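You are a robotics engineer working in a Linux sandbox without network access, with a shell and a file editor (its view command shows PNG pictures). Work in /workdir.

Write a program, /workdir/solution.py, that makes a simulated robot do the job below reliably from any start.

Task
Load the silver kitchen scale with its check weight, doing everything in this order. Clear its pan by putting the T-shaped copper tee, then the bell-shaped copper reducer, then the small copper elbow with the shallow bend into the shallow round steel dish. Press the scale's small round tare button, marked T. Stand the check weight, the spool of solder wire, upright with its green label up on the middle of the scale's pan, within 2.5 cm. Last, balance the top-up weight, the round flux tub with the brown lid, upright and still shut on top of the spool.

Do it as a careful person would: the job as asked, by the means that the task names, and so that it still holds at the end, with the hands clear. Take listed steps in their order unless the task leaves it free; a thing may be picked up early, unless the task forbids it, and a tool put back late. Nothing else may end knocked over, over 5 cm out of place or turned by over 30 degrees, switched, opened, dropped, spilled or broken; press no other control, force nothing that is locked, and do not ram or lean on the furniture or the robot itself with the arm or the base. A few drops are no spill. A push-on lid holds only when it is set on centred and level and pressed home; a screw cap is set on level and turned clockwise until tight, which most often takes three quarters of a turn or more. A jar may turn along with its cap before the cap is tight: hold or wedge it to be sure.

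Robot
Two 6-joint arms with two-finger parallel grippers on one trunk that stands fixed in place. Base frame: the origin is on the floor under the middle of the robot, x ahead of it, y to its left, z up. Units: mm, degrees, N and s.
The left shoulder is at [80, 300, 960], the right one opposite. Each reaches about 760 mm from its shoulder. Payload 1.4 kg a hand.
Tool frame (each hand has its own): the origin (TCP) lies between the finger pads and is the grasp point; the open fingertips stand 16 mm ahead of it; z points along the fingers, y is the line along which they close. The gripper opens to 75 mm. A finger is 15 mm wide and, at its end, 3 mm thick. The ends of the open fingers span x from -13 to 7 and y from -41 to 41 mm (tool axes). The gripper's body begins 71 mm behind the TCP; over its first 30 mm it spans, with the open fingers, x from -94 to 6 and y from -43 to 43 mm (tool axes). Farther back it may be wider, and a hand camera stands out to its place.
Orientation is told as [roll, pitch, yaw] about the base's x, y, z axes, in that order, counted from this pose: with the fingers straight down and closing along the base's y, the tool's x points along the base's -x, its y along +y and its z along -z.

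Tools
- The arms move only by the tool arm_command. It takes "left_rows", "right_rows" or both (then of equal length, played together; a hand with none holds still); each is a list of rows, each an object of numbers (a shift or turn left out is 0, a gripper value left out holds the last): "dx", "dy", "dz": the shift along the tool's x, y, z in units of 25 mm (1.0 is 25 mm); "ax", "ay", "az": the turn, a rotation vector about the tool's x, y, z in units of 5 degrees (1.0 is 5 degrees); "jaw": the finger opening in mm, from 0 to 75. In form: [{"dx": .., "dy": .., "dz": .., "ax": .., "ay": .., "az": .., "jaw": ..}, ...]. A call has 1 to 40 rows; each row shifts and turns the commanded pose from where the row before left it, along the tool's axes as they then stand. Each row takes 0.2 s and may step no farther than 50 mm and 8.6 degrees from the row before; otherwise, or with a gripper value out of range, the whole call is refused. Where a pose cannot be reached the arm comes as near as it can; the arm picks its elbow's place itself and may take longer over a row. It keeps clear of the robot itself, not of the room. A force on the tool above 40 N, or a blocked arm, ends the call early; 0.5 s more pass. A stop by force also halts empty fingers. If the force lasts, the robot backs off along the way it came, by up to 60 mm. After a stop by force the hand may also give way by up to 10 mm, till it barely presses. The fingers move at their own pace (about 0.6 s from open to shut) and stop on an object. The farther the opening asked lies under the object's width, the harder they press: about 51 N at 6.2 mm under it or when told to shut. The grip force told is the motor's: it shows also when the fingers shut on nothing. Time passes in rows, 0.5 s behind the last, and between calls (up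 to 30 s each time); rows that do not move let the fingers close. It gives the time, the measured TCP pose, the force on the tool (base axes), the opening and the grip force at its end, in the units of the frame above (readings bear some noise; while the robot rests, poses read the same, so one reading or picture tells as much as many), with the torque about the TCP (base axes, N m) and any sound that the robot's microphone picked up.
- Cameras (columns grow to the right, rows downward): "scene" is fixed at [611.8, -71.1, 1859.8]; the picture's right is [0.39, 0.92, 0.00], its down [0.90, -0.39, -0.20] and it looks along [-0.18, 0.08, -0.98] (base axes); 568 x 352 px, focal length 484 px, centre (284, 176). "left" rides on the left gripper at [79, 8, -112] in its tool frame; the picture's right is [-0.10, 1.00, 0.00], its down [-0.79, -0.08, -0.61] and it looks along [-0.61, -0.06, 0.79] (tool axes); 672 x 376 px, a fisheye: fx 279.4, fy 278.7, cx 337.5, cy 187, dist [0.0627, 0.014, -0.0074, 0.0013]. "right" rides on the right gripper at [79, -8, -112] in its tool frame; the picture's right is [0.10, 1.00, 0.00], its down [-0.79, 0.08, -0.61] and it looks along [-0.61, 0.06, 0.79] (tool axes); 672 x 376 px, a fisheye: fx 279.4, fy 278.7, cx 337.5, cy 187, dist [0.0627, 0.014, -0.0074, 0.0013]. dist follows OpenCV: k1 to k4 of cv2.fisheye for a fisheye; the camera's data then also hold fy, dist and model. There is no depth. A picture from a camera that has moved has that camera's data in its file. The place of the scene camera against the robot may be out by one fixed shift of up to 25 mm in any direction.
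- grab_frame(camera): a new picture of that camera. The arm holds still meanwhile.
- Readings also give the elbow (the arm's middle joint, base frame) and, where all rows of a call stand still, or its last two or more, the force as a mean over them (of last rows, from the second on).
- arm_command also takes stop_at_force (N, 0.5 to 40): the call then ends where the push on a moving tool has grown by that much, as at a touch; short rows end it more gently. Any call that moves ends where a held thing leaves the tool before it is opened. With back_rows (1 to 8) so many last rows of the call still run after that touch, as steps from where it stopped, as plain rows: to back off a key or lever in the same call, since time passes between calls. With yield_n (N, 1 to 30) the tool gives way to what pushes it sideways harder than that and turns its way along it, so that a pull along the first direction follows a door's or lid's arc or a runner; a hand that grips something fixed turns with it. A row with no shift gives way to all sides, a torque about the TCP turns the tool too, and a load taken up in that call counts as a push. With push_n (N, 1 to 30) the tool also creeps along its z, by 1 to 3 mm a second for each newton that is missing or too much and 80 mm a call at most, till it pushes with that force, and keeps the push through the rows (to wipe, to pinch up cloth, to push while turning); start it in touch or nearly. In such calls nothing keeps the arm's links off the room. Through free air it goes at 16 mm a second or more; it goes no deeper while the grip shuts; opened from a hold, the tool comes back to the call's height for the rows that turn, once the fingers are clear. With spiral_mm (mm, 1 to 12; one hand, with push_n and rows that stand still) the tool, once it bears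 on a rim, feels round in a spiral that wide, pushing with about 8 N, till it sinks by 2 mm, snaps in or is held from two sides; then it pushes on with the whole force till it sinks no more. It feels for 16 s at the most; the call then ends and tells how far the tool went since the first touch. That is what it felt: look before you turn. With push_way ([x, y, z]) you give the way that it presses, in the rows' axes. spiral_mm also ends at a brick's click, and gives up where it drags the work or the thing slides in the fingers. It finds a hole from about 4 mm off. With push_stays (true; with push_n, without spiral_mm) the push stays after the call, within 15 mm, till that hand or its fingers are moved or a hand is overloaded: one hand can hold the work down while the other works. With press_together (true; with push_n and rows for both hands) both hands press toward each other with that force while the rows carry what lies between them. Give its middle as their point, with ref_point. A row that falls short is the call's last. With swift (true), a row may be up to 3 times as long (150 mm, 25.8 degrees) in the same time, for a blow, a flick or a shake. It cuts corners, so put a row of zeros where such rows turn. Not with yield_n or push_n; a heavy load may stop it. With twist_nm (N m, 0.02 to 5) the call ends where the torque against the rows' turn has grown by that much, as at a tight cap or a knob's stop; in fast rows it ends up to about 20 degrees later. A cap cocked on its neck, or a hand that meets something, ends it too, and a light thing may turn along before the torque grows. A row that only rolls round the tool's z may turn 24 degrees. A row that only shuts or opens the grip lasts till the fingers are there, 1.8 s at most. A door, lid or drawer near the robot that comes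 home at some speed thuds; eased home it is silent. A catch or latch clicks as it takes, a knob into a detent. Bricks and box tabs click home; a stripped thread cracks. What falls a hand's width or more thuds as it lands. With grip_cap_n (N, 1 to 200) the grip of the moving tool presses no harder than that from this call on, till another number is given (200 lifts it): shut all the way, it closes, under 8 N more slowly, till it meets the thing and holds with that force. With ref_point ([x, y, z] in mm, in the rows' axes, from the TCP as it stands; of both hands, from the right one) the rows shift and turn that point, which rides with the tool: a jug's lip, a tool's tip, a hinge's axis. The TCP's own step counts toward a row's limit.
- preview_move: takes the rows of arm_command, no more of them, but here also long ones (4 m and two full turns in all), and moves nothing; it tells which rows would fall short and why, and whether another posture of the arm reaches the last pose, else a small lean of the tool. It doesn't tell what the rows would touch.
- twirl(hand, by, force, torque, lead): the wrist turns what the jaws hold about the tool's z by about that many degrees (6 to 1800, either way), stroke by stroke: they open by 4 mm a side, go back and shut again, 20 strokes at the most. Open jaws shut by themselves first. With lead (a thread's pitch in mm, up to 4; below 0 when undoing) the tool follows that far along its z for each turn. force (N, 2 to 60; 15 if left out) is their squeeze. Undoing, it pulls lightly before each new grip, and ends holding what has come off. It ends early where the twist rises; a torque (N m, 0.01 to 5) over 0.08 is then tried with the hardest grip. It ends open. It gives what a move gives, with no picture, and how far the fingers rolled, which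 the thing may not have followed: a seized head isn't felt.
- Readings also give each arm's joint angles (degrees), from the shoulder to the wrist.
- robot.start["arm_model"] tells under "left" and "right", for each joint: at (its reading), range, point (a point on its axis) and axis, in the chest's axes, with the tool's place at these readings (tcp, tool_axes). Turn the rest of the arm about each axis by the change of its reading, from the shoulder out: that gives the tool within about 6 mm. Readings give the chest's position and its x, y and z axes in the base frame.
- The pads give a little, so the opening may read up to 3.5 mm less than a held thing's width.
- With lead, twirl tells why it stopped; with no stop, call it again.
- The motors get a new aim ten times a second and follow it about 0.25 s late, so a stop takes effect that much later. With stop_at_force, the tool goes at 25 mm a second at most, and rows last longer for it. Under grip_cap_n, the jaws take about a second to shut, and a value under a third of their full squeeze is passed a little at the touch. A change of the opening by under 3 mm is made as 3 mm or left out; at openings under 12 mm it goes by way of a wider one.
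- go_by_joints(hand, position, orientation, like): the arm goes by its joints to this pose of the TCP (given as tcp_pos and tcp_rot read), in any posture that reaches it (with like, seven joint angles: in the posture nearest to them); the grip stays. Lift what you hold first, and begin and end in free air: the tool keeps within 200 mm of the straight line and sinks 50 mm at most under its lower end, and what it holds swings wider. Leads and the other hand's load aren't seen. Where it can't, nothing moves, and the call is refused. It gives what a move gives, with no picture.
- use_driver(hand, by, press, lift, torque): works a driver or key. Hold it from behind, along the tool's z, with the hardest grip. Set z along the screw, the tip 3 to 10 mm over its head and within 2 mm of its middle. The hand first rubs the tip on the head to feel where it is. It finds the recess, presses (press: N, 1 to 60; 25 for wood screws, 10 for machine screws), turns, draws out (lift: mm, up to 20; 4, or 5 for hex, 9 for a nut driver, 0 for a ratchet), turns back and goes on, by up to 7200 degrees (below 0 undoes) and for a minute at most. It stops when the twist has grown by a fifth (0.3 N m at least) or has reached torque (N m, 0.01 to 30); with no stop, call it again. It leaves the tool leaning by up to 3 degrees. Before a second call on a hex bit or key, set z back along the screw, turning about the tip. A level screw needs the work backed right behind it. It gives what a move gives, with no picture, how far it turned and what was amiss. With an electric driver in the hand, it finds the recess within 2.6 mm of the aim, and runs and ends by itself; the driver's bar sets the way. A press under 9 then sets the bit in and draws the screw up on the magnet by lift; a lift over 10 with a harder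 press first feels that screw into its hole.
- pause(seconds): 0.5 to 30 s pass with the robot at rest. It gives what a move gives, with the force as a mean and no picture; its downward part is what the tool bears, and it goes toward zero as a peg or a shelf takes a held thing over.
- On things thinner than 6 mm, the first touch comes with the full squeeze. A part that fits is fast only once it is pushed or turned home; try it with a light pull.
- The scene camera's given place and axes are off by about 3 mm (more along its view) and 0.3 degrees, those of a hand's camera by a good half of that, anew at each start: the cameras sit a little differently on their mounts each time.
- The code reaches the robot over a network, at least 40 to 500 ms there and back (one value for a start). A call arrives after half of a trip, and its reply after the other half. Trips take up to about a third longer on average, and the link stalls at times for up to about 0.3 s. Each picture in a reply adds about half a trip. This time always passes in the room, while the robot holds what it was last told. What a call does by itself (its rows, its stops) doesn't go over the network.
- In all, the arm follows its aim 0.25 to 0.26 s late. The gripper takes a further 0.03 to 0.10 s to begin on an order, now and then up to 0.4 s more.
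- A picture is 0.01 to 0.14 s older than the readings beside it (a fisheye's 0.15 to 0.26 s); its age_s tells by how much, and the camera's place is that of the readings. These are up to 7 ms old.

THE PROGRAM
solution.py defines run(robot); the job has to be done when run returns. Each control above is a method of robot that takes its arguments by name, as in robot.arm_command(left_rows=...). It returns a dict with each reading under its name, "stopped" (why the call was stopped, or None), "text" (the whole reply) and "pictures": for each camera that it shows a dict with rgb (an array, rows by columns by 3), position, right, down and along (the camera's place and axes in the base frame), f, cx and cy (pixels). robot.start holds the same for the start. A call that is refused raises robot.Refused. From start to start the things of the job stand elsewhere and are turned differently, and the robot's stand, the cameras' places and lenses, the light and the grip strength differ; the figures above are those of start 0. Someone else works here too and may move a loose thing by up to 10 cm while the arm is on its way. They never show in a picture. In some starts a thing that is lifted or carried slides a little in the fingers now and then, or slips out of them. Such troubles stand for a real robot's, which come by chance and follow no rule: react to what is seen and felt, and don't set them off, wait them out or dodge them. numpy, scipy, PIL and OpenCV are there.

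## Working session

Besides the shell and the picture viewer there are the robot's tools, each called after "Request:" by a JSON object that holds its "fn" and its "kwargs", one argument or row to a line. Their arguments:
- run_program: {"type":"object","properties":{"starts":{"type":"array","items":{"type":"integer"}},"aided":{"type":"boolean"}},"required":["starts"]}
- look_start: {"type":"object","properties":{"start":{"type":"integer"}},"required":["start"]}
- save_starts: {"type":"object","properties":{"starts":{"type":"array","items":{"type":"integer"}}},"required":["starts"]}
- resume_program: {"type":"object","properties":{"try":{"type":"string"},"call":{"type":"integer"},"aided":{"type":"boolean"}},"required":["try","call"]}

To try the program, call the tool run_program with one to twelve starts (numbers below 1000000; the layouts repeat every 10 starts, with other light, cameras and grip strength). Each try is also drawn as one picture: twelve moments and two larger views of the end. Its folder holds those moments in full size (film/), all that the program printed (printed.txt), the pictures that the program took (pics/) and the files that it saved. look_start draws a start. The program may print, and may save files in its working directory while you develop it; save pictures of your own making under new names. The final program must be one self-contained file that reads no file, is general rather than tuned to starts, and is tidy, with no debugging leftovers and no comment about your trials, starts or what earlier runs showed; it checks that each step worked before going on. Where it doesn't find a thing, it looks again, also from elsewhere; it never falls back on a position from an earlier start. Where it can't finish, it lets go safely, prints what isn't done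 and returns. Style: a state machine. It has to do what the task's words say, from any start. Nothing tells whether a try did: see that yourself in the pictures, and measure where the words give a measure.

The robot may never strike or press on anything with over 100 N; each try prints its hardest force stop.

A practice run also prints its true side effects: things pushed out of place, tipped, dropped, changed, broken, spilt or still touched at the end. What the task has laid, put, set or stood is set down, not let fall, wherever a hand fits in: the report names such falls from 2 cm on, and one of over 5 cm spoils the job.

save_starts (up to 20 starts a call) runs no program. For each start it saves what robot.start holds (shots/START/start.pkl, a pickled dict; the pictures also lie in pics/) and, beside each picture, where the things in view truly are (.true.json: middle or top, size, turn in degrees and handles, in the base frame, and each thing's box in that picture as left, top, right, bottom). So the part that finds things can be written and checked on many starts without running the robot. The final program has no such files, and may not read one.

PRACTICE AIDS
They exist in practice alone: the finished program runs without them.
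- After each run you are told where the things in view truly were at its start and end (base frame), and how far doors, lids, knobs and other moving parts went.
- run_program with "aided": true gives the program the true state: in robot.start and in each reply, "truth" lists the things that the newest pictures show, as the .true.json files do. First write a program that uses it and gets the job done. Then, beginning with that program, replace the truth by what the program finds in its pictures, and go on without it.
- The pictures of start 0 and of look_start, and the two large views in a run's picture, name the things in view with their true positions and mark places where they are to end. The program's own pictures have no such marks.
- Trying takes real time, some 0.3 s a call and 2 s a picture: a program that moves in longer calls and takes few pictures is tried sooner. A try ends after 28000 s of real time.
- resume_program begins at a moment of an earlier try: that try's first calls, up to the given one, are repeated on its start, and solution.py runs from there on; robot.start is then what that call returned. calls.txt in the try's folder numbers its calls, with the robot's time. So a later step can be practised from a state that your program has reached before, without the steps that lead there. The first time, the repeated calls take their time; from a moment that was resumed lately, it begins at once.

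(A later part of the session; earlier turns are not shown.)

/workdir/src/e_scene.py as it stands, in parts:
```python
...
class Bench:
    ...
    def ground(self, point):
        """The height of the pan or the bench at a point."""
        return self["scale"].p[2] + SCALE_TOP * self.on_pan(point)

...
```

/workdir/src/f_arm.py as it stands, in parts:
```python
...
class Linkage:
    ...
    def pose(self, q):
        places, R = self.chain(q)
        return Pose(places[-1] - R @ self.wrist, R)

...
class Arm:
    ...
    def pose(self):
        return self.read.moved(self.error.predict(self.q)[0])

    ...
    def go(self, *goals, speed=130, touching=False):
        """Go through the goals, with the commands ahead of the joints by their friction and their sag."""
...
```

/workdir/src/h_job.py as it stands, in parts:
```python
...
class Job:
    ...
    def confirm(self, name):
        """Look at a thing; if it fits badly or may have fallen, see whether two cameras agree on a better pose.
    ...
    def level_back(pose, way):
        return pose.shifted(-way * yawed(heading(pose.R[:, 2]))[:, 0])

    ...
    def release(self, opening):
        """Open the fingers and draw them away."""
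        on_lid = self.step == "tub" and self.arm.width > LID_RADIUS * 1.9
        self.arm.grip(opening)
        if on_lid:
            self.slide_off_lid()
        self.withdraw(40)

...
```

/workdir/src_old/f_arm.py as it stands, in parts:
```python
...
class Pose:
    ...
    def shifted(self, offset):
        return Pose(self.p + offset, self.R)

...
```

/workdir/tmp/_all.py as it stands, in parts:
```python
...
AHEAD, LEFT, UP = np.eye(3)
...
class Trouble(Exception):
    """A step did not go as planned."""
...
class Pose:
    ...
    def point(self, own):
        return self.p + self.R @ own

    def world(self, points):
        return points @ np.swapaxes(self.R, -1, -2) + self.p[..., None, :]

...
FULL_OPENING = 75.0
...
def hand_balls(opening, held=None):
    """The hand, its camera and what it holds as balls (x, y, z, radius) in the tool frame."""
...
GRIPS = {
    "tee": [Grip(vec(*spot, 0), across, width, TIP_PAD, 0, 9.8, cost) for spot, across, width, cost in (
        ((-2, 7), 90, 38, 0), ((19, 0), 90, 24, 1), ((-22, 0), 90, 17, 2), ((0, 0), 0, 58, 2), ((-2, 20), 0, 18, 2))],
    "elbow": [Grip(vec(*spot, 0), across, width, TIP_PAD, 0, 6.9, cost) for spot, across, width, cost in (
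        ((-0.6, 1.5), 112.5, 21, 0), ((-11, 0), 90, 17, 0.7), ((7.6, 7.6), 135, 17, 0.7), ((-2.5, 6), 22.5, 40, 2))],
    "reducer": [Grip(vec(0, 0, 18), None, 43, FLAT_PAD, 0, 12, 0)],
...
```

```bash
cd /workdir && cat src/h_job.py
```

```text
# The job

SURVEY_ORDER = ["scale", "dish", "spool", "tub", "reducer", "tee", "elbow"]
STEPS = {"tee": "put the tee into the dish", "reducer": "put the reducer into the dish",
         "elbow": "put the elbow into the dish", "tare": "press the tare button",
         "spool": "stand the spool on the middle of the pan", "tub": "balance the tub on the spool"}
DESTINATION = {"tee": "dish", "reducer": "dish", "elbow": "dish", "spool": "scale", "tub": "spool"}
TOLERANCE = {"spool": 25.0, "tub": 18.0}

# How a thing is handled: the grip's cap and the weight (N), how high it is lifted and hovers over its place,
# and how far the fingers may be off when they shut: ahead, sideways and in height (mm).
Handling = namedtuple("Handling", "squeeze weight lift hover leeway")
HANDLING = {"tee": Handling(30, 0.6, 24, 34, vec(3.5, 4, 3)),
            "reducer": Handling(30, 0.8, 28, 34, vec(5, 5, 4)),
            "elbow": Handling(30, 0.2, 24, 34, vec(3.5, 4, 3)),
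            "spool": Handling(200, 4.6, 38, 20, vec(5, 5, 4)),
            "tub": Handling(200, 1.7, 24, 14, vec(5, 6, 6))}
PRESS_FORCE = 5.0
TUB_NUDGE, DISH_PUSH = 5.0, 54.0
MOST_TRIES = 8

# How far a thing may be off from where it is believed to be, as the slack of fit().
AT_REST, IN_QUESTION, IN_HAND, IN_HAND_UNTURNED = (1, 0, 0, 1), (3, 0, 0, 5), (4, 5, 8, 8), (3, 4, 0, 0)


class Job:
    """The state machine: each state is a method that gives the next one."""

    def __init__(self, robot):
        self.robot, self.bench = robot, Bench()
        self.arms = [Arm(robot, side) for side in ("left", "right")]
        self.arm = self.step = self.grasp = self.held = self.origin = self.place = None
        self.tared, self.tries = False, Counter()

    def run(self):
        """Go from state to state. After trouble, free the hand in the gentlest way left, and start afresh."""
        state = self.clear_view
        fallbacks = {self.put_back: self.put_down, self.put_down: self.open_hand, self.open_hand: self.rise}
        while state:
            try:
                state = state()
            except Exception as trouble:
                print(f"Trouble in {state.__name__} ({self.step}): {trouble}")
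                self.tries["trouble"] += 1
                given_up = self.tries["trouble"] > 4 * MOST_TRIES and state not in fallbacks and not self.held
                state = self.report() if given_up else fallbacks.get(state, self.put_back)

    # Seeing

    def scene(self):
        """A new picture of the scene camera, blind where the arms are."""
        camera = Camera(self.robot.grab_frame(camera="scene")["pictures"]["scene"])
        for arm in self.arms:
            arm.hide_in(camera)
        return camera

    def load(self):
        return self.held.at(self.arm.pose @ self.held)

    def look(self, name=None):
        """Refine the hand's pose, the things and the load by the hand's camera.

        Gives the picture, and how sure it is that the named thing is where it should be. A fitting that has
        fallen may lie askew, so for it the colour is enough.
        """
        things, carried = self.bench.but(), [self.load()] if self.held else []
        slack = [IN_QUESTION if thing.name == name else AT_REST for thing in things]
        camera, fitted = self.arm.look(things + carried, slack + [IN_HAND] * len(carried))
        match, share = Outline(camera, fitted).agreement(camera, len(fitted))
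        self.bench.things.update({thing.name: thing for thing, m in zip(fitted[:len(things)], match) if m > 0.2})
        if self.held:
            self.follow_load(camera)
        sureness = next((m for thing, m, s in zip(fitted, match, share) if thing.name == name and s > 0.15), 1)
        if name in FITTINGS and self.tries[name] > 1:
            sureness = max(sureness, 0.35 * right_colour(camera, self.bench[name]))
        return camera, sureness

    def follow_load(self, camera):
        """Find the load, which may have slid down in the fingers. The spool's coil hides how it is tilted."""
        last, taken = self.load(), self.held.at(self.arm.pose @ self.grasp.held)
        room = taken.foot() - self.bench.level_under(taken.middle(), taken.name)
        slides = np.arange(0, min(room + 2, np.ptp(taken.corners()[:, 2]) - 8), 5)
        best, slack = 0.2, IN_HAND_UNTURNED if taken.name == "spool" else IN_HAND
        for thing in [last] + [taken.at(taken.shifted(-UP * slide)) for slide in slides]:
            match, share = settle(camera, thing, slack, self.bench.but())
            score = match - 0.003 * np.linalg.norm(thing.middle() - taken.middle())
            if score > best and share > 0.1:
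                best, self.held = score, thing.at(self.arm.pose.inverse() @ thing)

    def confirm(self, name):
        """Look at a thing; if it fits badly or may have fallen, see whether two cameras agree on a better pose.

        A large thing counts as unmoved while the scene camera sees those of its edges that the arm doesn't hide.
        """
        for doubted in (name in FITTINGS and self.tries[name] > 1, False):
            camera, sureness = self.look(name)
            if sureness > CONVINCING[name] + 0.1 and not doubted:
                return
            views, known = (self.scene(), camera), self.bench[name]
            others = self.bench.but(name) + ([self.load()] if self.held else [])
            if name in ("scale", "dish") and settle(views[0], known.at(known), IN_QUESTION, others)[0] > 0.35:
                return
            places = [known.at(known)] + [self.bench.seek(view, name, others)[1] for view in views]
            scores = [sum(likeness(view, thing, others) for view in views) for thing in places]
            found = places[np.argmax(scores + vec(0.05, 0, 0))]
            if max(scores) < CONVINCING[name] + 0.05 and sureness < CONVINCING[name] + 0.1:
                break
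            if apart(found.middle(), known.middle()) < 8 and abs(found.R[2, 2] - known.R[2, 2]) < 0.2:
                return
            print(f"Found the {name} in a new pose.")
            self.bench.put(found)
        raise Trouble(f"lost sight of the {name}")

    def holding(self):
        return self.held and self.arm.width > self.grasp.width - 12

    def done(self, step, leeway=0):
        """Whether a step's result holds, by what was last seen or heard.

        Before the tub is taken up, both middles of the spool have to be well within the measure.
        """
        if step == "tare":
            return self.tared
        if not {step, DESTINATION[step]} <= set(self.bench.things) or step in self.bench.missing:
            return False
        thing, goal = self.bench[step], spots_for(self.bench, step)[0][0]
        if step in FITTINGS:
            return self.bench.in_dish(thing.middle())
        if step == "spool" and self.tries["spool"] < MOST_TRIES / 2 and not self.tries["tub"]:
            return apart(thing.world(SPOOL_MIDDLES), goal).max() < TOLERANCE[step] - 2
        return apart(thing.p, goal) < TOLERANCE[step] + leeway

    # Moving

    def travel(self, goal, margin=18, speed=130):
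        """Take the hand and its load to a pose, clear of the things."""
        obstacles = Obstacles(self.bench.but(), self.bench["scale"].p[2])
        opening = self.arm.width if self.held else max(self.arm.width, self.arm.jaw)
        self.arm.go(*route(self.arm, goal, hand_balls(opening, self.held), obstacles, margin), speed=speed)

    def park(self, arm):
        """Take a hand up and aside, out of the scene camera's view of the work."""
        azimuth = np.sign(arm.linkage.base[1]) * (30 + 8 * min(self.bench.searches, 3))
        goal = Pose(arm.linkage.base + 250 * yawed(azimuth)[:, 0] + 90 * UP, tool_axes(azimuth, 15))
        if np.linalg.norm(goal.p - arm.pose.p) < 25:
            return
        arm.jaw = FULL_OPENING / 2
        if arm is self.arm:
            self.travel(goal, margin=30, speed=170)
        else:
            arm.go(arm.pose.shifted(UP * shortfall(arm.pose.p[2], goal.p[2] - 70)), goal, speed=170)

    def lookout(self, point):
        """Bring the hand to a safe height, from where its camera sees round a point, and look."""
        azimuth = self.arm.bearing(point)
        out = np.clip(apart(point, self.arm.linkage.base) - 190, 240, 380)
        place = np.r_[self.arm.linkage.base[:2], self.bench["scale"].p[2] + 145] + out * yawed(azimuth)[:, 0]
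        self.arm.go(Pose(place, tool_axes(azimuth, 20)), speed=170)
        return self.look()[0]

    def find_hand(self):
        """Before an arm comes near anything, learn from a lookout where its hand truly is."""
        if not self.arm.error.sights:
            self.lookout(self.bench["scale"].p)
        if not self.arm.error.sights:
            raise Trouble("the hand's camera does not find the things")

    @staticmethod
    def backed_off(pose, way):
        return pose.shifted(way * (0.25 * UP - pose.R[:, 2]))

    @staticmethod
    def level_back(pose, way):
        return pose.shifted(-way * yawed(heading(pose.R[:, 2]))[:, 0])

    def withdraw(self, way):
        self.arm.go(self.backed_off(self.arm.pose, way), speed=45)

    def slide_off_lid(self):
        """The open fingers may cling to the tub's lid: draw them back and down, which presses it onto its support."""
        for back, down in ((17, 13), (13, 20), (16, 26), (18, 32), (18, 32), (None, None)):
            pose, tub = self.arm.pose, self.bench["tub"]
            if np.linalg.norm(pose.p - tub.point(GRIPS["tub"][0].spot)) > 37:
                return
            if back is None:
                raise Trouble("the tub clings to the fingers")
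            room = pose.world(hand_balls(FULL_OPENING)[:, :3])[:, 2].min() - self.bench.ground(tub.p)
            self.arm.go(self.level_back(pose, back).shifted(-UP * min(down, room + 2)), speed=20, touching=True)
            self.confirm("tub")

    def release(self, opening):
        """Open the fingers and draw them away."""
        on_lid = self.step == "tub" and self.arm.width > LID_RADIUS * 1.9
        self.arm.grip(opening)
        if on_lid:
            self.slide_off_lid()
        self.withdraw(40)

    def point_at(self, name, spots, costs):
        """Lower the shut fingertips to the best of these spots by a thing, with looks on the way."""
        self.arm, pose = plan_touch(self.arms, self.bench, spots, costs)
        relative = self.bench[name].inverse() @ pose
        self.find_hand()
        self.arm.jaw = 0
        for height in (50, 14):
            self.travel((self.bench[name] @ relative).shifted(UP * height), margin=height / 2, speed=2.5 * height)
            self.confirm(name)
        self.arm.go(self.bench[name] @ relative, speed=15, touching=True)

    def check_load(self):
        if not self.holding():
            raise Trouble(f"the {self.step} is not in the fingers")

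    # States

    def clear_view(self):
        """Park both hands."""
        for arm in self.arms:
            self.park(arm)
        self.arm = None
        return self.survey

    def survey(self):
        """Find all things in the scene camera's picture; the spool last, as the tub may hide it."""
        camera = self.scene()
        self.bench.survey(camera, [name for name in SURVEY_ORDER if name != "spool"])
        if not self.done("tub") and "scale" not in self.bench.missing:
            self.bench.survey(camera, ["spool"])
        return self.choose_step

    def choose_step(self):
        """Take up the first step whose result doesn't hold."""
        self.step = next((step for step in STEPS if not self.done(step)), None)
        if self.step is None or self.step == "spool" and self.done("tub"):
            return self.report
        if {"scale", self.step, DESTINATION.get(self.step)} & self.bench.missing:
            return self.search
        self.tries[self.step] += 1
        if self.tries[self.step] > MOST_TRIES:
            return self.report
        if self.step in FITTINGS and self.bench.against_dish(self.step) and not self.tries["room"]:
            return self.make_room
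        return self.press if self.step == "tare" else self.approach

    def search(self):
        """Look for what the scene camera didn't show from the hands' cameras, then from it once more."""
        names = [name for name in SURVEY_ORDER if name in self.bench.missing]
        print("Not seen:", ", ".join(names))
        self.bench.searches += 1
        if self.bench.searches > MOST_TRIES:
            return self.report
        for self.arm in self.arms if "scale" in self.bench.things else []:
            self.find_hand()
            camera = self.lookout(self.bench.things.get(names[0], self.bench["scale"]).p)
            self.bench.survey(camera, [name for name in names if name in self.bench.missing])
            self.park(self.arm)
            if not self.bench.missing:
                return self.choose_step
        return self.clear_view

    def approach(self):
        """Close in on the thing in stages, with a look and a new plan at each."""
        self.arm, self.grasp = plan_transfer(self.arms, self.bench, self.bench[self.step])
        self.find_hand()
        for way, margin in ((65, 25), (24, 8)):
            for _ in range(3):
                self.arm.jaw, before = self.grasp.opening, self.grasp.pose
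                self.travel(self.backed_off(before, way), margin, speed=2 * way)
                self.confirm(self.step)
                self.grasp = plan_transfer([self.arm], self.bench, self.bench[self.step], before)[1]
                if stride(before.twist_to(self.grasp.pose)) < way / 2:
                    break
        return self.take

    def take(self):
        """Bring the fingers round the thing, check that they are there, and shut them.

        The tub's lid is wider than the jaws: they come at it level, nudge it till it lies against both, and pinch it.
        """
        arm, name = self.arm, self.step
        relative = self.bench[name].inverse() @ self.grasp.pose
        retries = 0 if name == "tub" else self.tries[name] - 1
        leeway = HANDLING[name].leeway + 1.5 * retries
        for attempt in range(5):
            goal = self.bench[name] @ relative
            arm.go(*[self.level_back(goal, way) for way in ((12, -TUB_NUDGE) if name == "tub" else (0,))], speed=25)
            if self.look(name)[1] < CONVINCING[name] - 0.1:
                raise Trouble(f"the {name} is not between the fingers")
            goal = self.bench[name] @ relative
            if np.all(np.abs((goal.p - arm.pose.p) @ yawed(heading(goal.R[:, 2]))) < leeway + attempt / 2):
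                break
            if name != "tub":
                self.withdraw(16)
        else:
            raise Trouble("the hand does not come to its place")
        arm.grip(0, HANDLING[name].squeeze)
        if retries and name in FITTINGS and 14 < arm.width < self.grasp.opening - 2:
            self.grasp = self.grasp._replace(width=arm.width)
        if abs(arm.width - self.grasp.width) > (2 if name == "tub" else 7):
            raise Trouble(f"the fingers shut to {arm.width:.0f} mm instead of {self.grasp.width:.0f}")
        self.origin, self.held = self.bench.things.pop(name), self.grasp.held
        return self.lift

    def lift(self):
        """Raise the load straight up, and see that the soft arm has really got there.

        The move ends a little downward, as an arm that sags behind an upward move counts as blocked.
        """
        goal = self.arm.pose.shifted(UP * HANDLING[self.step].lift)
        self.arm.bear(HANDLING[self.step].weight, self.held.middle())
        for _ in range(3):
            self.arm.go(goal.shifted(UP * 10), goal, speed=35)
            self.check_load()
            if goal.p[2] - self.arm.pose.p[2] < 6:
                self.look()
                return self.carry
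        raise Trouble(f"the {self.step} does not come up")

    def plan_place(self):
        """Plan where to set the load down, near the last plan; gives the pose that hovers over it."""
        near = self.place and self.place.pose
        self.place = placing(self.arm, self.bench, self.held, self.origin, self.arm.width, near)
        if not self.place:
            raise Trouble(f"no way to set the {self.step} down with this grip")
        return self.place.pose.shifted(UP * HANDLING[self.step].hover)

    def carry(self):
        """Bring the load to just above its place, as a look from there confirms it."""
        self.place = None
        above = self.plan_place()
        for leeway in (9, 9, 12, 15, 18):
            self.travel(above, margin=18 if self.step == "spool" else 14, speed=80)
            self.check_load()
            self.confirm(DESTINATION[self.step])
            if self.step == "tub" and not self.done("spool", leeway=6):
                raise Trouble("the spool has left the middle of the pan")
            above = self.plan_place()
            if apart(above.p, self.arm.pose.p) < leeway and stride(above.twist_to(self.arm.pose)) < 3 * leeway:
                return self.set_down
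        raise Trouble(f"the {self.step} does not come over its place")

    def set_down(self):
        """Lower the load, check that it is at its place, and ease it onto its support."""
        self.arm.go(self.place.pose.shifted(UP * 10), self.place.pose.shifted(-UP * 2), speed=25, touching=True)
        self.check_load()
        self.confirm(DESTINATION[self.step])
        load, spots = self.load(), spots_for(self.bench, self.step)[0]
        if apart(spots, load.anchor()).min() > min(8 + 2 * self.tries[self.step, "missed"], 15):
            self.arm.go(self.arm.pose.shifted(UP * 16), speed=35)
            self.tries[self.step, "missed"] += 1
            if self.tries[self.step, "missed"] > MOST_TRIES:
                raise Trouble(f"the {self.step} keeps missing its place")
            return self.carry
        gap = load.foot() - spots[0, 2] - self.place.fall
        self.arm.bear(0)
        self.arm.go(self.arm.pose.shifted(-UP * np.clip(gap + 2, 2, 12)), speed=8, touching=True)
        return self.let_go

    def let_go(self):
        """Leave the load where it stands."""
        load = self.load()
        load.p[2] += self.bench.level_under(load.middle(), self.step) - load.foot()
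        self.bench.things[self.step], self.held = load, None
        self.release(release_opening(self.arm.width))
        self.look(self.step)
        return self.clear_view

    def make_room(self):
        """Slide the dish a little away from a fitting that has come to lie against it."""
        dish, turns = self.bench["dish"].p, np.arange(-45, 46, 9)
        ways = yawed(heading(dish - self.bench[self.step].middle()) + turns)[..., 0]
        self.tries["room"] += 1
        spots = dish - (DISH_RIM + 12) * ways + (DISH_DEPTH - 11) * UP
        self.point_at("dish", spots, 0.04 * np.abs(turns) + ways @ AHEAD)
        way = yawed(heading(self.bench["dish"].p - self.arm.pose.point(FINGERTIP)))[:, 0]
        self.arm.go(self.arm.pose.shifted(way * DISH_PUSH), speed=20, touching=True)
        self.arm.go(self.arm.pose.shifted(UP * 25 - way * 8), speed=35)
        return self.clear_view

    def press(self):
        """Rest the fingertips on the button and push, harder on a later try, till it clicks."""
        self.point_at("scale", self.bench["scale"].world(BUTTON[None]), vec(0))
        self.tared = self.arm.heard("click")
        self.look("scale")
        tips = self.arm.pose.point(FINGERTIP)
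        if apart(tips, self.bench["scale"].point(BUTTON)) < 5:
            self.arm.push(-UP * (PRESS_FORCE + 2 * min(self.tries["tare"], 5)))
            self.tared |= self.arm.heard("click")
        self.withdraw(40)
        return self.clear_view

    def put_back(self):
        """After trouble, bring what the hand still holds back to where it was taken from."""
        if not self.holding():
            return self.open_hand
        home = self.origin @ self.held.inverse()
        self.travel(home.shifted(UP * 14), margin=12, speed=80)
        self.arm.go(home, speed=25, touching=True)
        return self.put_down

    def put_down(self):
        """Lower what the hand still holds onto whatever lies under it."""
        if not self.holding():
            return self.open_hand
        load = self.load()
        gap = load.foot() - self.bench.level_under(load.middle(), self.step)
        self.arm.go(self.arm.pose.shifted(-UP * max(gap, 0)), speed=25, touching=True)
        self.arm.bear(0)
        self.arm.go(self.arm.pose.shifted(-UP * 4), speed=8, touching=True)
        return self.let_go

    def open_hand(self):
        """Draw back a hand that has lost or missed its thing; fingers that are shut on nothing stay so."""
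        if self.held:
            self.bench.things[self.step], self.held = self.load(), None
            self.bench.missing.add(self.step)
            self.arm.bear(0)
        if self.arm and self.grasp and self.arm.width > 5:
            self.release(max(self.grasp.opening, self.arm.jaw))
        elif self.arm:
            self.withdraw(40)
        return self.clear_view

    def rise(self):
        """Take a hand that could not draw back straight up."""
        self.arm.go(self.arm.pose.shifted(UP * 60), speed=45)
        return self.clear_view

    def report(self):
        """The last state: tell what isn't done."""
        undone = [words for step, words in STEPS.items() if not self.done(step)]
        print("Not done: " + "; ".join(undone) if undone else "The job is done.")


def run(robot):
    Job(robot).run()
```

```bash
cd /workdir && python3 - <<'EOF'
p='src/h_job.py'
s=open(p).read()
a=s.index('        for back, down in ((17, 13)')
b=s.index('    def release(self, opening):')
new='''        strokes = [(17, 13), (13, 20), (16, 26), (18, 32), (18, 32)]
        while np.linalg.norm(self.arm.pose.p - self.bench["tub"].point(GRIPS["tub"][0].spot)) < 37:
            if not strokes:
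                raise Trouble("the tub clings to the fingers")
            (back, down), pose = strokes.pop(0), self.arm.pose
            room = pose.world(hand_balls(FULL_OPENING)[:, :3])[:, 2].min() - self.bench.ground(self.bench["tub"].p)
            self.arm.go(self.level_back(pose, back).shifted(-UP * min(down, room + 2)), speed=20, touching=True)
            self.confirm("tub")

'''
s=s[:a]+new+s[b:]
open(p,'w').write(s)
EOF
./build.sh; cat build.sh; cat src/e_scene.py; cat src/f_arm.py
```

```text
#!/bin/bash
# usage: build.sh [experiment tail]  (dev build with logging)
cd /workdir; cat src/[a-z]_*.py "$@" tmp/logwrap.py > solution.py; python3 -m py_compile solution.py


# Finding the things on the bench

GRID = 2.0


class TopView:
    """The edges in a picture as seen from straight above, within a zone of the bench."""

    def __init__(self, camera, middle, half):
        self.camera, self.fields = camera, {}
        steps = [np.arange(-h, h + 1, GRID) for h in half]
        self.spots = np.dstack(np.meshgrid(*steps, indexing="ij")) + middle[:2]

    def field(self, kind, level):
        """Strength and direction of edges; those of no fixed sign have their angle doubled."""
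        key = kind, round(level / 4)
        if key not in self.fields:
            uv = self.camera.project(np.dstack([self.spots, np.full(self.spots.shape[:2], level)]))
            gx, gy = np.gradient(self.camera.colours(uv) @ EDGE_CUES[kind] * -2.0)
            slope = gx + 1j * gy
            field = slope * (slope if kind == ANY else np.abs(slope)) / (1 + np.abs(slope) ** 2)
            field[self.camera.colours(uv, self.camera.blind) > 0] = 0
            field[np.any((uv < 0) | (uv > vec(*self.camera.blind.shape[::-1]) - 1), axis=2)] = 0
            self.fields[key] = cv2.GaussianBlur(np.dstack([field.real, field.imag]).astype(np.float32), (0, 0), 0.8)
        return self.fields[key]

    def match(self, thing):
        """How well the thing's outline fits with the thing shifted to each spot."""
        outline = Outline(self.camera, [thing])
        score = np.zeros(self.spots.shape[:2], np.float32)
        steep = self.camera.ray(outline.uv)[:, 2] < -0.2
        for kind in set(outline.kind[steep]):
            own = steep & (outline.kind == kind)
            level = outline.points[own, 2].mean()
            spots = self.camera.on_level(outline.uv[own], level)
            ahead = self.camera.on_level(outline.uv[own] + outline.normal[own], level) - spots
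            way = np.exp(1j * np.arctan2(ahead[:, 1], ahead[:, 0]) * (2 if kind == ANY else 1))
            cells = np.round((spots - thing.p)[:, :2] / GRID).astype(int)
            radius = np.abs(cells).max()
            kernel = np.zeros((2 * radius + 1,) * 2, complex)
            np.add.at(kernel, tuple((cells + radius).T), way)
            for channel, weights in zip(cv2.split(self.field(kind, level)), (kernel.real, kernel.imag)):
                score += cv2.filter2D(channel, -1, weights.astype(np.float32), borderType=cv2.BORDER_CONSTANT)
        return score / max(len(outline.kind), 1)

    def candidates(self, models, count, odds=1.0):
        """The best few placings of the given, differently turned, models of a thing."""
        scores = np.array([self.match(model) * odds for model in models])
        found = []
        for _ in range(count):
            k, row, column = np.unravel_index(np.argmax(scores), scores.shape)
            found.append(Thing(models[k].name, np.r_[self.spots[row, column], models[k].p[2]], models[k].R))
            alike = [np.linalg.norm(turn_vector(model.R @ models[k].R.T)) < 0.7 for model in models]
            scores[alike, max(row - 5, 0):row + 6, max(column - 5, 0):column + 6] = -1
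        return found


LIKELY_LEVELS, WORK_ZONE = (855, 890, 925), (vec(560, 0, 0), (290, 420))
CONVINCING = {"scale": 0.25, "dish": 0.2, "spool": 0.25, "tub": 0.2, "tee": 0.15, "reducer": 0.2, "elbow": 0.15}


def right_colour(camera, thing):
    """How far, 0 to 1, what should be brown or copper is filled with that colour, rather than grey, red or yellow."""
    shapes = dict(thing.parts).get(WARM)
    if not shapes:
        return 1.0
    area = np.zeros_like(camera.blind)
    for shape in shapes:
        paint(camera, area, thing.world(shape.corners), 1)
    inside, around = area > camera.blind, cv2.dilate(area, np.ones((25, 25), np.uint8)) > area
    red, green, blue = camera.rgb[inside].astype(float).T
    if not (inside.any() and 0.26 < np.median((green - blue) / np.maximum(red - blue, 1)) < 0.7):
        return 0.0
    warmth = camera.cues[..., 0]
    return min(np.mean(warmth[inside] > np.percentile(warmth[around], 30) + 0.06) / 0.65, 1.0)


def settle(camera, thing, slack, others):
    """Fit a thing to a picture from near by; gives how well it then fits and the share of it in sight."""
    fit(camera, [thing], slack, widths=(3, 2, 1.4, 1, 1, 0.8))
    match, share = Outline(camera, [thing] + others).agreement(camera, 1 + len(others))
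    return match[0], share[0]


def likeness(camera, thing, others, rise=0):
    """Fit a resting thing to a picture, and tell how sure it is that the picture shows it there."""
    match, share = settle(camera, thing, (10, rise, 0, 6) if thing.name == "scale" else (5, 0, 0, 10), others)
    return match * np.sqrt(share) * right_colour(camera, thing)


def wire_yaw(camera, spool):
    """The yaw of the spool at which its loose end of wire lies on a thin line in the picture."""
    yaws = np.arange(0, 360, 1.5)
    poses = Pose(np.tile(spool.p, (len(yaws), 1)), yawed(yaws))
    line = np.linspace(WIRE_END.a, WIRE_END.b, 24)[4:-1]
    left, on, right = (camera.colours(camera.project(poses.world(line + side * LEFT)))[..., 2]
                       for side in (-4.5, 0, 4.5))
    ridge = np.maximum(np.minimum(on - left, on - right), np.minimum(left - on, right - on))
    return yaws[np.argmax(np.clip(ridge, -0.03, 0.08).mean(axis=1))]


class Bench:
    """Where the things of the job are believed to be, and which of them are missing."""

    def __init__(self):
        self.things, self.missing, self.searches = {}, set(SHAPES), 0

    def __getitem__(self, name):
        return self.things[name]

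    def but(self, *names):
        return [thing for name, thing in self.things.items() if name not in names]

    def put(self, thing):
        """Note a thing's pose; what lies in the dish goes along with it."""
        if thing.name == "dish" and "dish" in self.things:
            for other in self.but("dish"):
                if other.name in FITTINGS and self.in_dish(other.middle()):
                    other.p = other.p + thing.p - self["dish"].p
        self.things[thing.name] = thing
        self.missing.discard(thing.name)

    def in_dish(self, point):
        return "dish" in self.things and apart(point, self["dish"].p) < DISH_FLOOR

    def on_pan(self, point):
        return np.all(np.abs(self["scale"].own(point)[:2]) < SHAPES["scale"][0][1][0].half)

    def against_dish(self, name):
        """Whether a thing lies on the bench so near the dish that no finger fits in between."""
        thing = self[name]
        return not self.on_pan(thing.middle()) and apart(thing.corners(), self["dish"].p).min() < DISH_RIM + 15

    def ground(self, point):
        """The height of the pan or the bench at a point."""
        return self["scale"].p[2] + SCALE_TOP * self.on_pan(point)

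    def level_under(self, point, name):
        """The height of what a thing would rest on there."""
        if name == "tub" and "spool" in self.things and apart(point, self["spool"].p) < SPOOL_RADIUS:
            return self["spool"].p[2] + SPOOL_HEIGHT
        if name in FITTINGS and self.in_dish(point):
            return self["dish"].p[2] + DISH_BASE
        return self["scale"].p[2] if name == "dish" else self.ground(point)

    def seek_scale(self, camera):
        """The best fit of the scale in a picture, and how well it fits."""
        known = self.things.get("scale")
        middle, half = self.zone("scale")
        view, results = TopView(camera, middle, half), []
        yaws = heading(known.R[:, 0]) + np.arange(-60, 61, 6) if known else np.arange(0, 360, 6)
        for level in [known.p[2]] if known else LIKELY_LEVELS:
            models = [Thing("scale", np.r_[middle[:2], level], yawed(yaw)) for yaw in yaws]
            for scale in view.candidates(models, 2):
                results.append((likeness(camera, scale, [], 0 if known else 25), scale))
        return max(results, key=lambda result: result[0])

    def odds(self, name, spots):
        """How likely a thing is at these spots: more near where it was, and not in the dish's mirroring wall."""
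        way = apart(spots[..., :2], self.things.get(name, self["scale"]).p[:2])
        reach = (300 if name in self.things or name in FITTINGS else 1000) + 60 * self.searches
        odds = np.exp(-(way / reach) ** 2) + 0.3 * np.exp(-(way / 15) ** 2) * (name not in self.missing)
        if name != "dish" and "dish" in self.things:
            out = apart(spots[..., :2], self["dish"].p[:2])
            odds *= (out < DISH_FLOOR - 6) & (name in FITTINGS) | (out > DISH_RIM + 6)
        return odds

    def seek(self, camera, name, others):
        """The best fit of a thing in a picture, beside the others, and how well it fits.

        On the pan there is nothing for a thing to lean against.
        """
        if name == "scale":
            return self.seek_scale(camera)
        blind, results = camera.blind.copy(), []
        for shape, other in [(shape, other) for other in others if other.name not in ("scale", "dish")
                             for shape in other.shapes]:
            paint(camera, camera.blind, other.world(shape.corners), 1)
        middle, half = self.zone(name)
        view, level = TopView(camera, middle, half), self.level_under(middle, name)
        for axes, height, step in RESTS[name]:
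            models = [Thing(name, np.r_[middle[:2], level + height], yawed(yaw) @ axes) for yaw in range(0, 360, step)]
            for thing in view.candidates(models, 6 if name in self.missing else 3, self.odds(name, view.spots)):
                centre = thing.middle()
                rise = self.level_under(centre, name) - level
                thing.p = thing.p + camera.on_level(camera.project(centre), centre[2] + rise) - centre
                likely = 0.85 * (not self.on_pan(centre)) if thing.leans() else 1
                results.append((likeness(camera, thing, others) * self.odds(name, thing.p) * likely, thing))
        camera.blind = blind
        score, thing = max(results, key=lambda result: result[0])
        if name == "spool":
            thing.R = yawed(wire_yaw(camera, thing))
        return score, thing

    def zone(self, name):
        """Where to search: round the known place, or all over the bench for what is missing."""
        return WORK_ZONE if name in self.missing else (self[name].middle(), (150, 150))

    def survey(self, camera, names):
        """Find these things afresh in a picture, those in doubt last. Each new search asks less."""
        for name in sorted(names, key=lambda name: name in self.missing - {"scale", "dish"}):
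            score, thing = self.seek(camera, name, self.but(name, *self.missing))
            if score > CONVINCING[name] + max(0.08 - 0.03 * self.searches, 0):
                self.put(thing)
            else:
                self.missing.add(name)
                if name == "scale":
                    return


# The arms

class Linkage:
    """The kinematics of an arm; its joints are swing, shoulder, elbow, wrist pitch, wrist bend and roll."""

    AXES = [UP, LEFT, LEFT, LEFT, AHEAD, UP]

    def __init__(self, model, chest):
        at, ranges, points, axes = (np.delete(np.array(model[key]), 2, 0) for key in ("at", "range", "point", "axis"))
        points = points + chest
        tool = Pose(model["tcp"] + chest, Rotation.from_matrix(np.transpose(model["tool_axes"])).as_matrix())
        wrist = points[4] + axes[4] * ((points[5] - points[4]) @ axes[4])
        self.base = np.r_[points[0, :2], points[1, 2]]
        self.links = np.linalg.norm(np.diff([self.base, *points[1:4], wrist], axis=0), axis=1)
        self.wrist = (wrist - tool.p) @ tool.R
        q = self.joints(tool)
        sense = np.sign(np.sum(axes * self.jacobian(q)[3:].T, axis=1))
        self.limits = np.sort(q[:, None] + sense[:, None] * np.radians(ranges - at[:, None]))
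        self.limits[2, 0] = np.radians(10)

    def chain(self, q):
        """The joints' places from the base to the wrist, and the tool's axes."""
        places, R = [self.base], np.eye(3)
        for k, (axis, link) in enumerate(zip(self.AXES, [AHEAD, UP, UP, UP, None, None])):
            R = R @ about(axis, q[..., k])
            if link is not None:
                places.append(places[-1] + R @ link * self.links[k])
        return places, R

    def pose(self, q):
        places, R = self.chain(q)
        return Pose(places[-1] - R @ self.wrist, R)

    def joints(self, pose):
        """Joint angles for poses; for one that is too far away the elbow comes out straight."""
        offset, upper, fore, hand = self.links
        x, y, z = np.moveaxis(pose.p + pose.R @ self.wrist - self.base, -1, 0)
        swing = np.arctan2(y, x)
        R = about(UP, -swing) @ pose.R
        pitch = np.arctan2(R[..., 0, 2], R[..., 2, 2]) % (2 * np.pi)
        out, rise = np.hypot(x, y) - offset - hand * np.sin(pitch), z - hand * np.cos(pitch)
        elbow = np.arccos(np.clip((out ** 2 + rise ** 2 - upper ** 2 - fore ** 2) / (2 * upper * fore), -1, 1))
        shoulder = np.arctan2(out, rise) - np.arctan2(fore * np.sin(elbow), upper + fore * np.cos(elbow))
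        return np.stack([swing, shoulder, elbow, pitch - shoulder - elbow, -np.arcsin(np.clip(R[..., 1, 2], -1, 1)),
                         np.arctan2(R[..., 1, 0], R[..., 1, 1])], -1)

    def spare(self, q):
        """The degrees that are left to the nearest limit of a joint."""
        return np.degrees(np.minimum(q - self.limits[:, 0], self.limits[:, 1] - q).min(axis=-1))

    def friction(self, q):
        """How far each joint trails its command; the shoulder's friction grows with the arm's reach."""
        return np.radians([0.18, max(0.3, apart(self.pose(q).p, self.base) / 680), 0.42, 0.42, 0.33, 0.28])

    def jacobian(self, q):
        return self.pose(q).twist_to(self.pose(q + 1e-5 * np.eye(6))).T / 1e-5


def variances(mm, degrees):
    return np.diag(np.repeat([mm, np.radians(degrees)], 3) ** 2)


class PoseError:
    """How the true hand lies off its reading: a Gaussian process over the postures it was seen in."""

    def __init__(self, linkage):
        self.linkage, self.sights, self.errors, self.noises = linkage, [], [], []

    def sight(self, q, number):
        in_tool = np.kron(np.diag([2.0, np.radians(2.5)]), self.linkage.pose(q).R)
        return q, number, np.hstack([np.eye(6, 3) * 15, self.linkage.jacobian(q) * np.radians(0.7), in_tool])

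    @staticmethod
    def kernel(a, b):
        alike, recent = np.exp(-np.sum((a[0] - b[0]) ** 2)), 0.5 ** abs(a[1] - b[1])
        return a[2] @ b[2].T + alike * variances(2, 0.5) + recent * variances(0.9, 0.25)

    def add(self, q, error, noise):
        """Take in an error that was seen in a posture, with its covariance."""
        self.sights.append(self.sight(q, len(self.sights) + 1))
        self.errors.append(error)
        self.noises.append(noise + variances(0.2, 0.05))
        gram = np.block([[self.kernel(a, b) for b in self.sights] for a in self.sights])
        self.inverse = np.linalg.inv(gram + block_diag(*self.noises))

    def predict(self, q, later=0):
        """Mean and covariance of the twist from the read pose to the true one."""
        here = self.sight(q, len(self.sights) + later)
        if not self.sights:
            return np.zeros(6), self.kernel(here, here)
        cross = np.hstack([self.kernel(here, other) for other in self.sights])
        gain = cross @ self.inverse
        return gain @ np.concatenate(self.errors), self.kernel(here, here) - gain @ cross.T


JOINT_STIFFNESS = vec(80, 80, 80, 10, 10, 10) * 1000
ROW_TIME, MOST_ROWS = 0.2, 40


def tool_axes(azimuth, lean, tilt=0.0):
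    """Fingers leaning out from straight down toward an azimuth, their closing line tilted out of level."""
    return yawed(azimuth) @ about(AHEAD, np.radians(tilt)) @ about(LEFT, -np.radians(lean)) @ TOOL_DOWN


def stride(twist):
    return np.maximum(np.linalg.norm(twist[..., :3], axis=-1), 200 * np.linalg.norm(twist[..., 3:], axis=-1))


class Arm:
    """One arm, moved by true poses in the frame of the scene camera."""

    def __init__(self, robot, side):
        self.robot, self.side = robot, side
        self.linkage = Linkage(robot.start["arm_model"][side], np.array(robot.start["chest position"]))
        self.error = PoseError(self.linkage)
        self.note(robot.start)
        self.command, self.jaw = self.read, self.width
        self.bias, self.free_bias = np.zeros(6), np.zeros(6)
        self.weight, self.borne, self.lever = 0.0, 0.0, np.zeros(3)

    def note(self, reply):
        """Keep the readings of a reply."""
        self.reply = reply
        axes = Rotation.from_euler("xyz", reply[f"{self.side}_tcp_rot"], degrees=True).as_matrix() @ TOOL_DOWN
        self.read, self.width = Pose(reply[f"{self.side}_tcp_pos"], axes), float(reply[f"{self.side}_width"])
        self.q = self.linkage.joints(self.read)

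    @property
    def pose(self):
        return self.read.moved(self.error.predict(self.q)[0])

    def heard(self, sound):
        return any(line.startswith("heard") and sound in line for line in self.reply["text"].splitlines())

    def bearing(self, point):
        return heading(point - self.linkage.base)

    def error_at(self, goal):
        return self.error.predict(self.linkage.joints(goal.moved(-self.error.predict(self.q)[0])))[0]

    def spare(self, poses, near):
        """For poses round a given one, the degrees that are left to the nearest limit of a joint."""
        return self.linkage.spare(self.linkage.joints(poses.moved(-self.error_at(near))))

    def send(self, postures, rest=2, **options):
        """Command these joint postures, a row each."""
        rows = []
        for q in postures:
            twist = self.command.twist_to(self.linkage.pose(q))
            parts = int(stride(twist) // 28) + 1
            for _ in range(parts):
                step = np.r_[twist[:3] @ self.command.R / 25, np.degrees(twist[3:] @ self.command.R) / 5] / parts
                rows.append(dict(zip(("dx", "dy", "dz", "ax", "ay", "az"), map(float, step))))
                self.command = self.command.moved(twist / parts)
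        rows = [dict(row, jaw=float(self.jaw)) for row in rows + [{}] * rest]
        for first in range(0, len(rows), MOST_ROWS):
            self.note(self.robot.arm_command(**{f"{self.side}_rows": rows[first:first + MOST_ROWS]}, **options))
            stopped = self.reply["stopped"]
            if stopped or "out of reach" in self.reply["text"]:
                self.relax()
            if stopped:
                raise Trouble(stopped.split(";")[0])

    def relax(self):
        """Make the pose that the hand has its commanded pose, after the robot has changed that by itself."""
        self.command = self.read
        position, orientation, like = (list(self.reply[f"{self.side}_{key}"])
                                       for key in ("tcp_pos", "tcp_rot", "joint angles"))
        self.robot.go_by_joints(hand=self.side, position=position, orientation=orientation, like=like)

    def bear(self, weight, lever=None):
        """From the next move on, hold up this weight (N) at a point of the tool."""
        if weight:
            self.lever, self.free_bias = lever, self.bias
        elif self.weight:
            self.bias = self.free_bias
        self.weight = weight

    def giving(self, q, force, point):
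        """How far each joint must be commanded ahead for a force at a point of the tool."""
        wrench = np.r_[force, np.cross(self.linkage.pose(q).R @ point, force)]
        return self.linkage.jacobian(q).T @ wrench / JOINT_STIFFNESS

    def postures(self, goals, speed):
        """Joint postures, a row apart, on a way through the goals that starts and ends gently."""
        stops = [self.pose, *goals]
        twists = np.array([a.twist_to(b) for a, b in zip(stops, stops[1:])])
        marks = np.r_[0, np.cumsum(stride(twists) + 1e-6)]
        times = np.linspace(0, 1, int(np.ceil(marks[-1] / (ROW_TIME * speed))) + 2)[1:]
        shares = 0.5 * times + 0.25 * (1 - np.cos(np.pi * times))
        places = np.interp(shares * marks[-1], marks, np.arange(len(marks)))
        legs = np.minimum(places.astype(int), len(twists) - 1)
        poses = Pose([stop.p for stop in stops], [stop.R for stop in stops])[legs]
        errors = np.outer(1 - shares, self.error.predict(self.q)[0]) + np.outer(shares, self.error_at(goals[-1]))
        path = self.linkage.joints(poses.moved(twists[legs] * (places - legs)[:, None]).moved(-errors))
        if self.linkage.spare(path).min() < min(-8, self.linkage.spare(self.q) - 1):
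            raise Trouble("the way is out of reach")
        return path

    def go(self, *goals, speed=130, touching=False):
        """Go through the goals, with the commands ahead of the joints by their friction and their sag."""
        before, path, lead, commands = self.q, self.postures(goals, speed), np.zeros(6), []
        weights, self.borne = np.linspace(self.borne, self.weight, len(path) + 1)[1:], self.weight
        for q, step, weight in zip(path, np.diff([before, *path], axis=0), weights):
            lead = np.clip(lead + step / np.radians(0.06), -1, 1)
            commands.append(q + lead * self.linkage.friction(q) + self.bias + self.giving(q, UP * weight, self.lever))
        self.send(commands)
        if touching:
            return
        miss = path[-1] - self.q
        if stride(self.read.twist_to(self.linkage.pose(path[-1]))) > 45:
            raise Trouble("the arm is held up")
        slid = (np.abs(lead) > 0.99) & (np.abs(path[-1] - before) > np.radians(0.1))
        self.bias = np.clip(self.bias + 0.5 * slid * miss, -0.06, 0.06)

    def push(self, force):
        """Build up a force (N) from the fingertips, by commanding each joint as far ahead as that takes."""
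        ahead = self.giving(self.q, force, FINGERTIP)
        ahead += np.sign(ahead) * self.linkage.friction(self.q) * (np.abs(ahead * JOINT_STIFFNESS) > 100)
        self.send([self.q + self.bias + share * ahead for share in np.linspace(0.2, 1, 5)], rest=3)

    def grip(self, opening, force=200):
        self.jaw = opening
        self.send([], rest=8 if opening == 0 else 4, grip_cap_n=force)

    def hide_in(self, camera):
        """Mark where the arm fills the scene camera's picture."""
        hand, ball = self.pose, 48 * unit(np.column_stack(grid(*[(-1, 0, 1)] * 3)))
        places = np.array(self.linkage.chain(self.q)[0]) + hand.p - self.read.p
        for link in zip(places, places[1:]):
            paint(camera, camera.blind, np.vstack([end + ball for end in link]), 1)
        paint(camera, camera.blind, hand.world(fingers(self.width, FINGER[:, 0]).reshape(-1, 3)), 1)
        paint(camera, camera.blind, hand.world(np.vstack([hand_body(), HAND_CAMERA + ball / 2])), 1)

    def look(self, things, slack):
        """Take a picture with the hand's camera and find from the things in it where the hand truly is.

        Gives the camera and the things as they fit the picture.
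        """
        camera = Camera(self.robot.grab_frame(camera=self.side)["pictures"][self.side])
        blind_spots(camera, self.read, self.width)
        mount = self.read.inverse() @ camera
        mean, spread = self.error.predict(self.q, later=1)
        expected = self.read.moved(mean) @ mount
        to_camera = np.eye(6)
        to_camera[:3, 3:] = np.cross(self.read.R @ mount.p, np.eye(3))
        prior = 2 * to_camera @ spread @ to_camera.T
        doubt = np.degrees(np.sqrt(np.trace(spread[3:, 3:]) + np.trace(spread[:3, :3]) / 250 ** 2))
        camera.p, camera.R = expected.p, expected.R
        results = []
        for aim in [np.eye(3)] + coarse_aim(camera, things, float(np.clip(1.5 * doubt, 3, 12))):
            camera.p, camera.R = expected.p, expected.R @ aim
            fitted = [thing.at(thing) for thing in things]
            covariance = fit(camera, fitted, slack, (expected, prior), (6, 4, 3, 2, 1.4, 1, 1)[0 if doubt > 2 else 2:])
            outline, off = Outline(camera, fitted), expected.twist_to(camera)
            match, share = outline.agreement(camera, len(things))
            score = np.sum((match - 0.15) * share * outline.expected) - off @ np.linalg.solve(prior, off)
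            results.append((score, camera.p, camera.R, covariance, fitted))
        score, camera.p, camera.R, covariance, fitted = max(results, key=lambda result: result[0])
        if score > 8:
            error = self.read.twist_to(Pose(camera.p, camera.R) @ mount.inverse())
            back = np.linalg.inv(to_camera)
            own_share = np.linalg.inv(np.linalg.inv(covariance) - 0.999 * np.linalg.inv(prior))
            seen = mean + back @ own_share @ np.linalg.solve(covariance, to_camera @ (error - mean))
            self.error.add(self.q, seen, back @ own_share @ back.T)
        return camera, fitted
```

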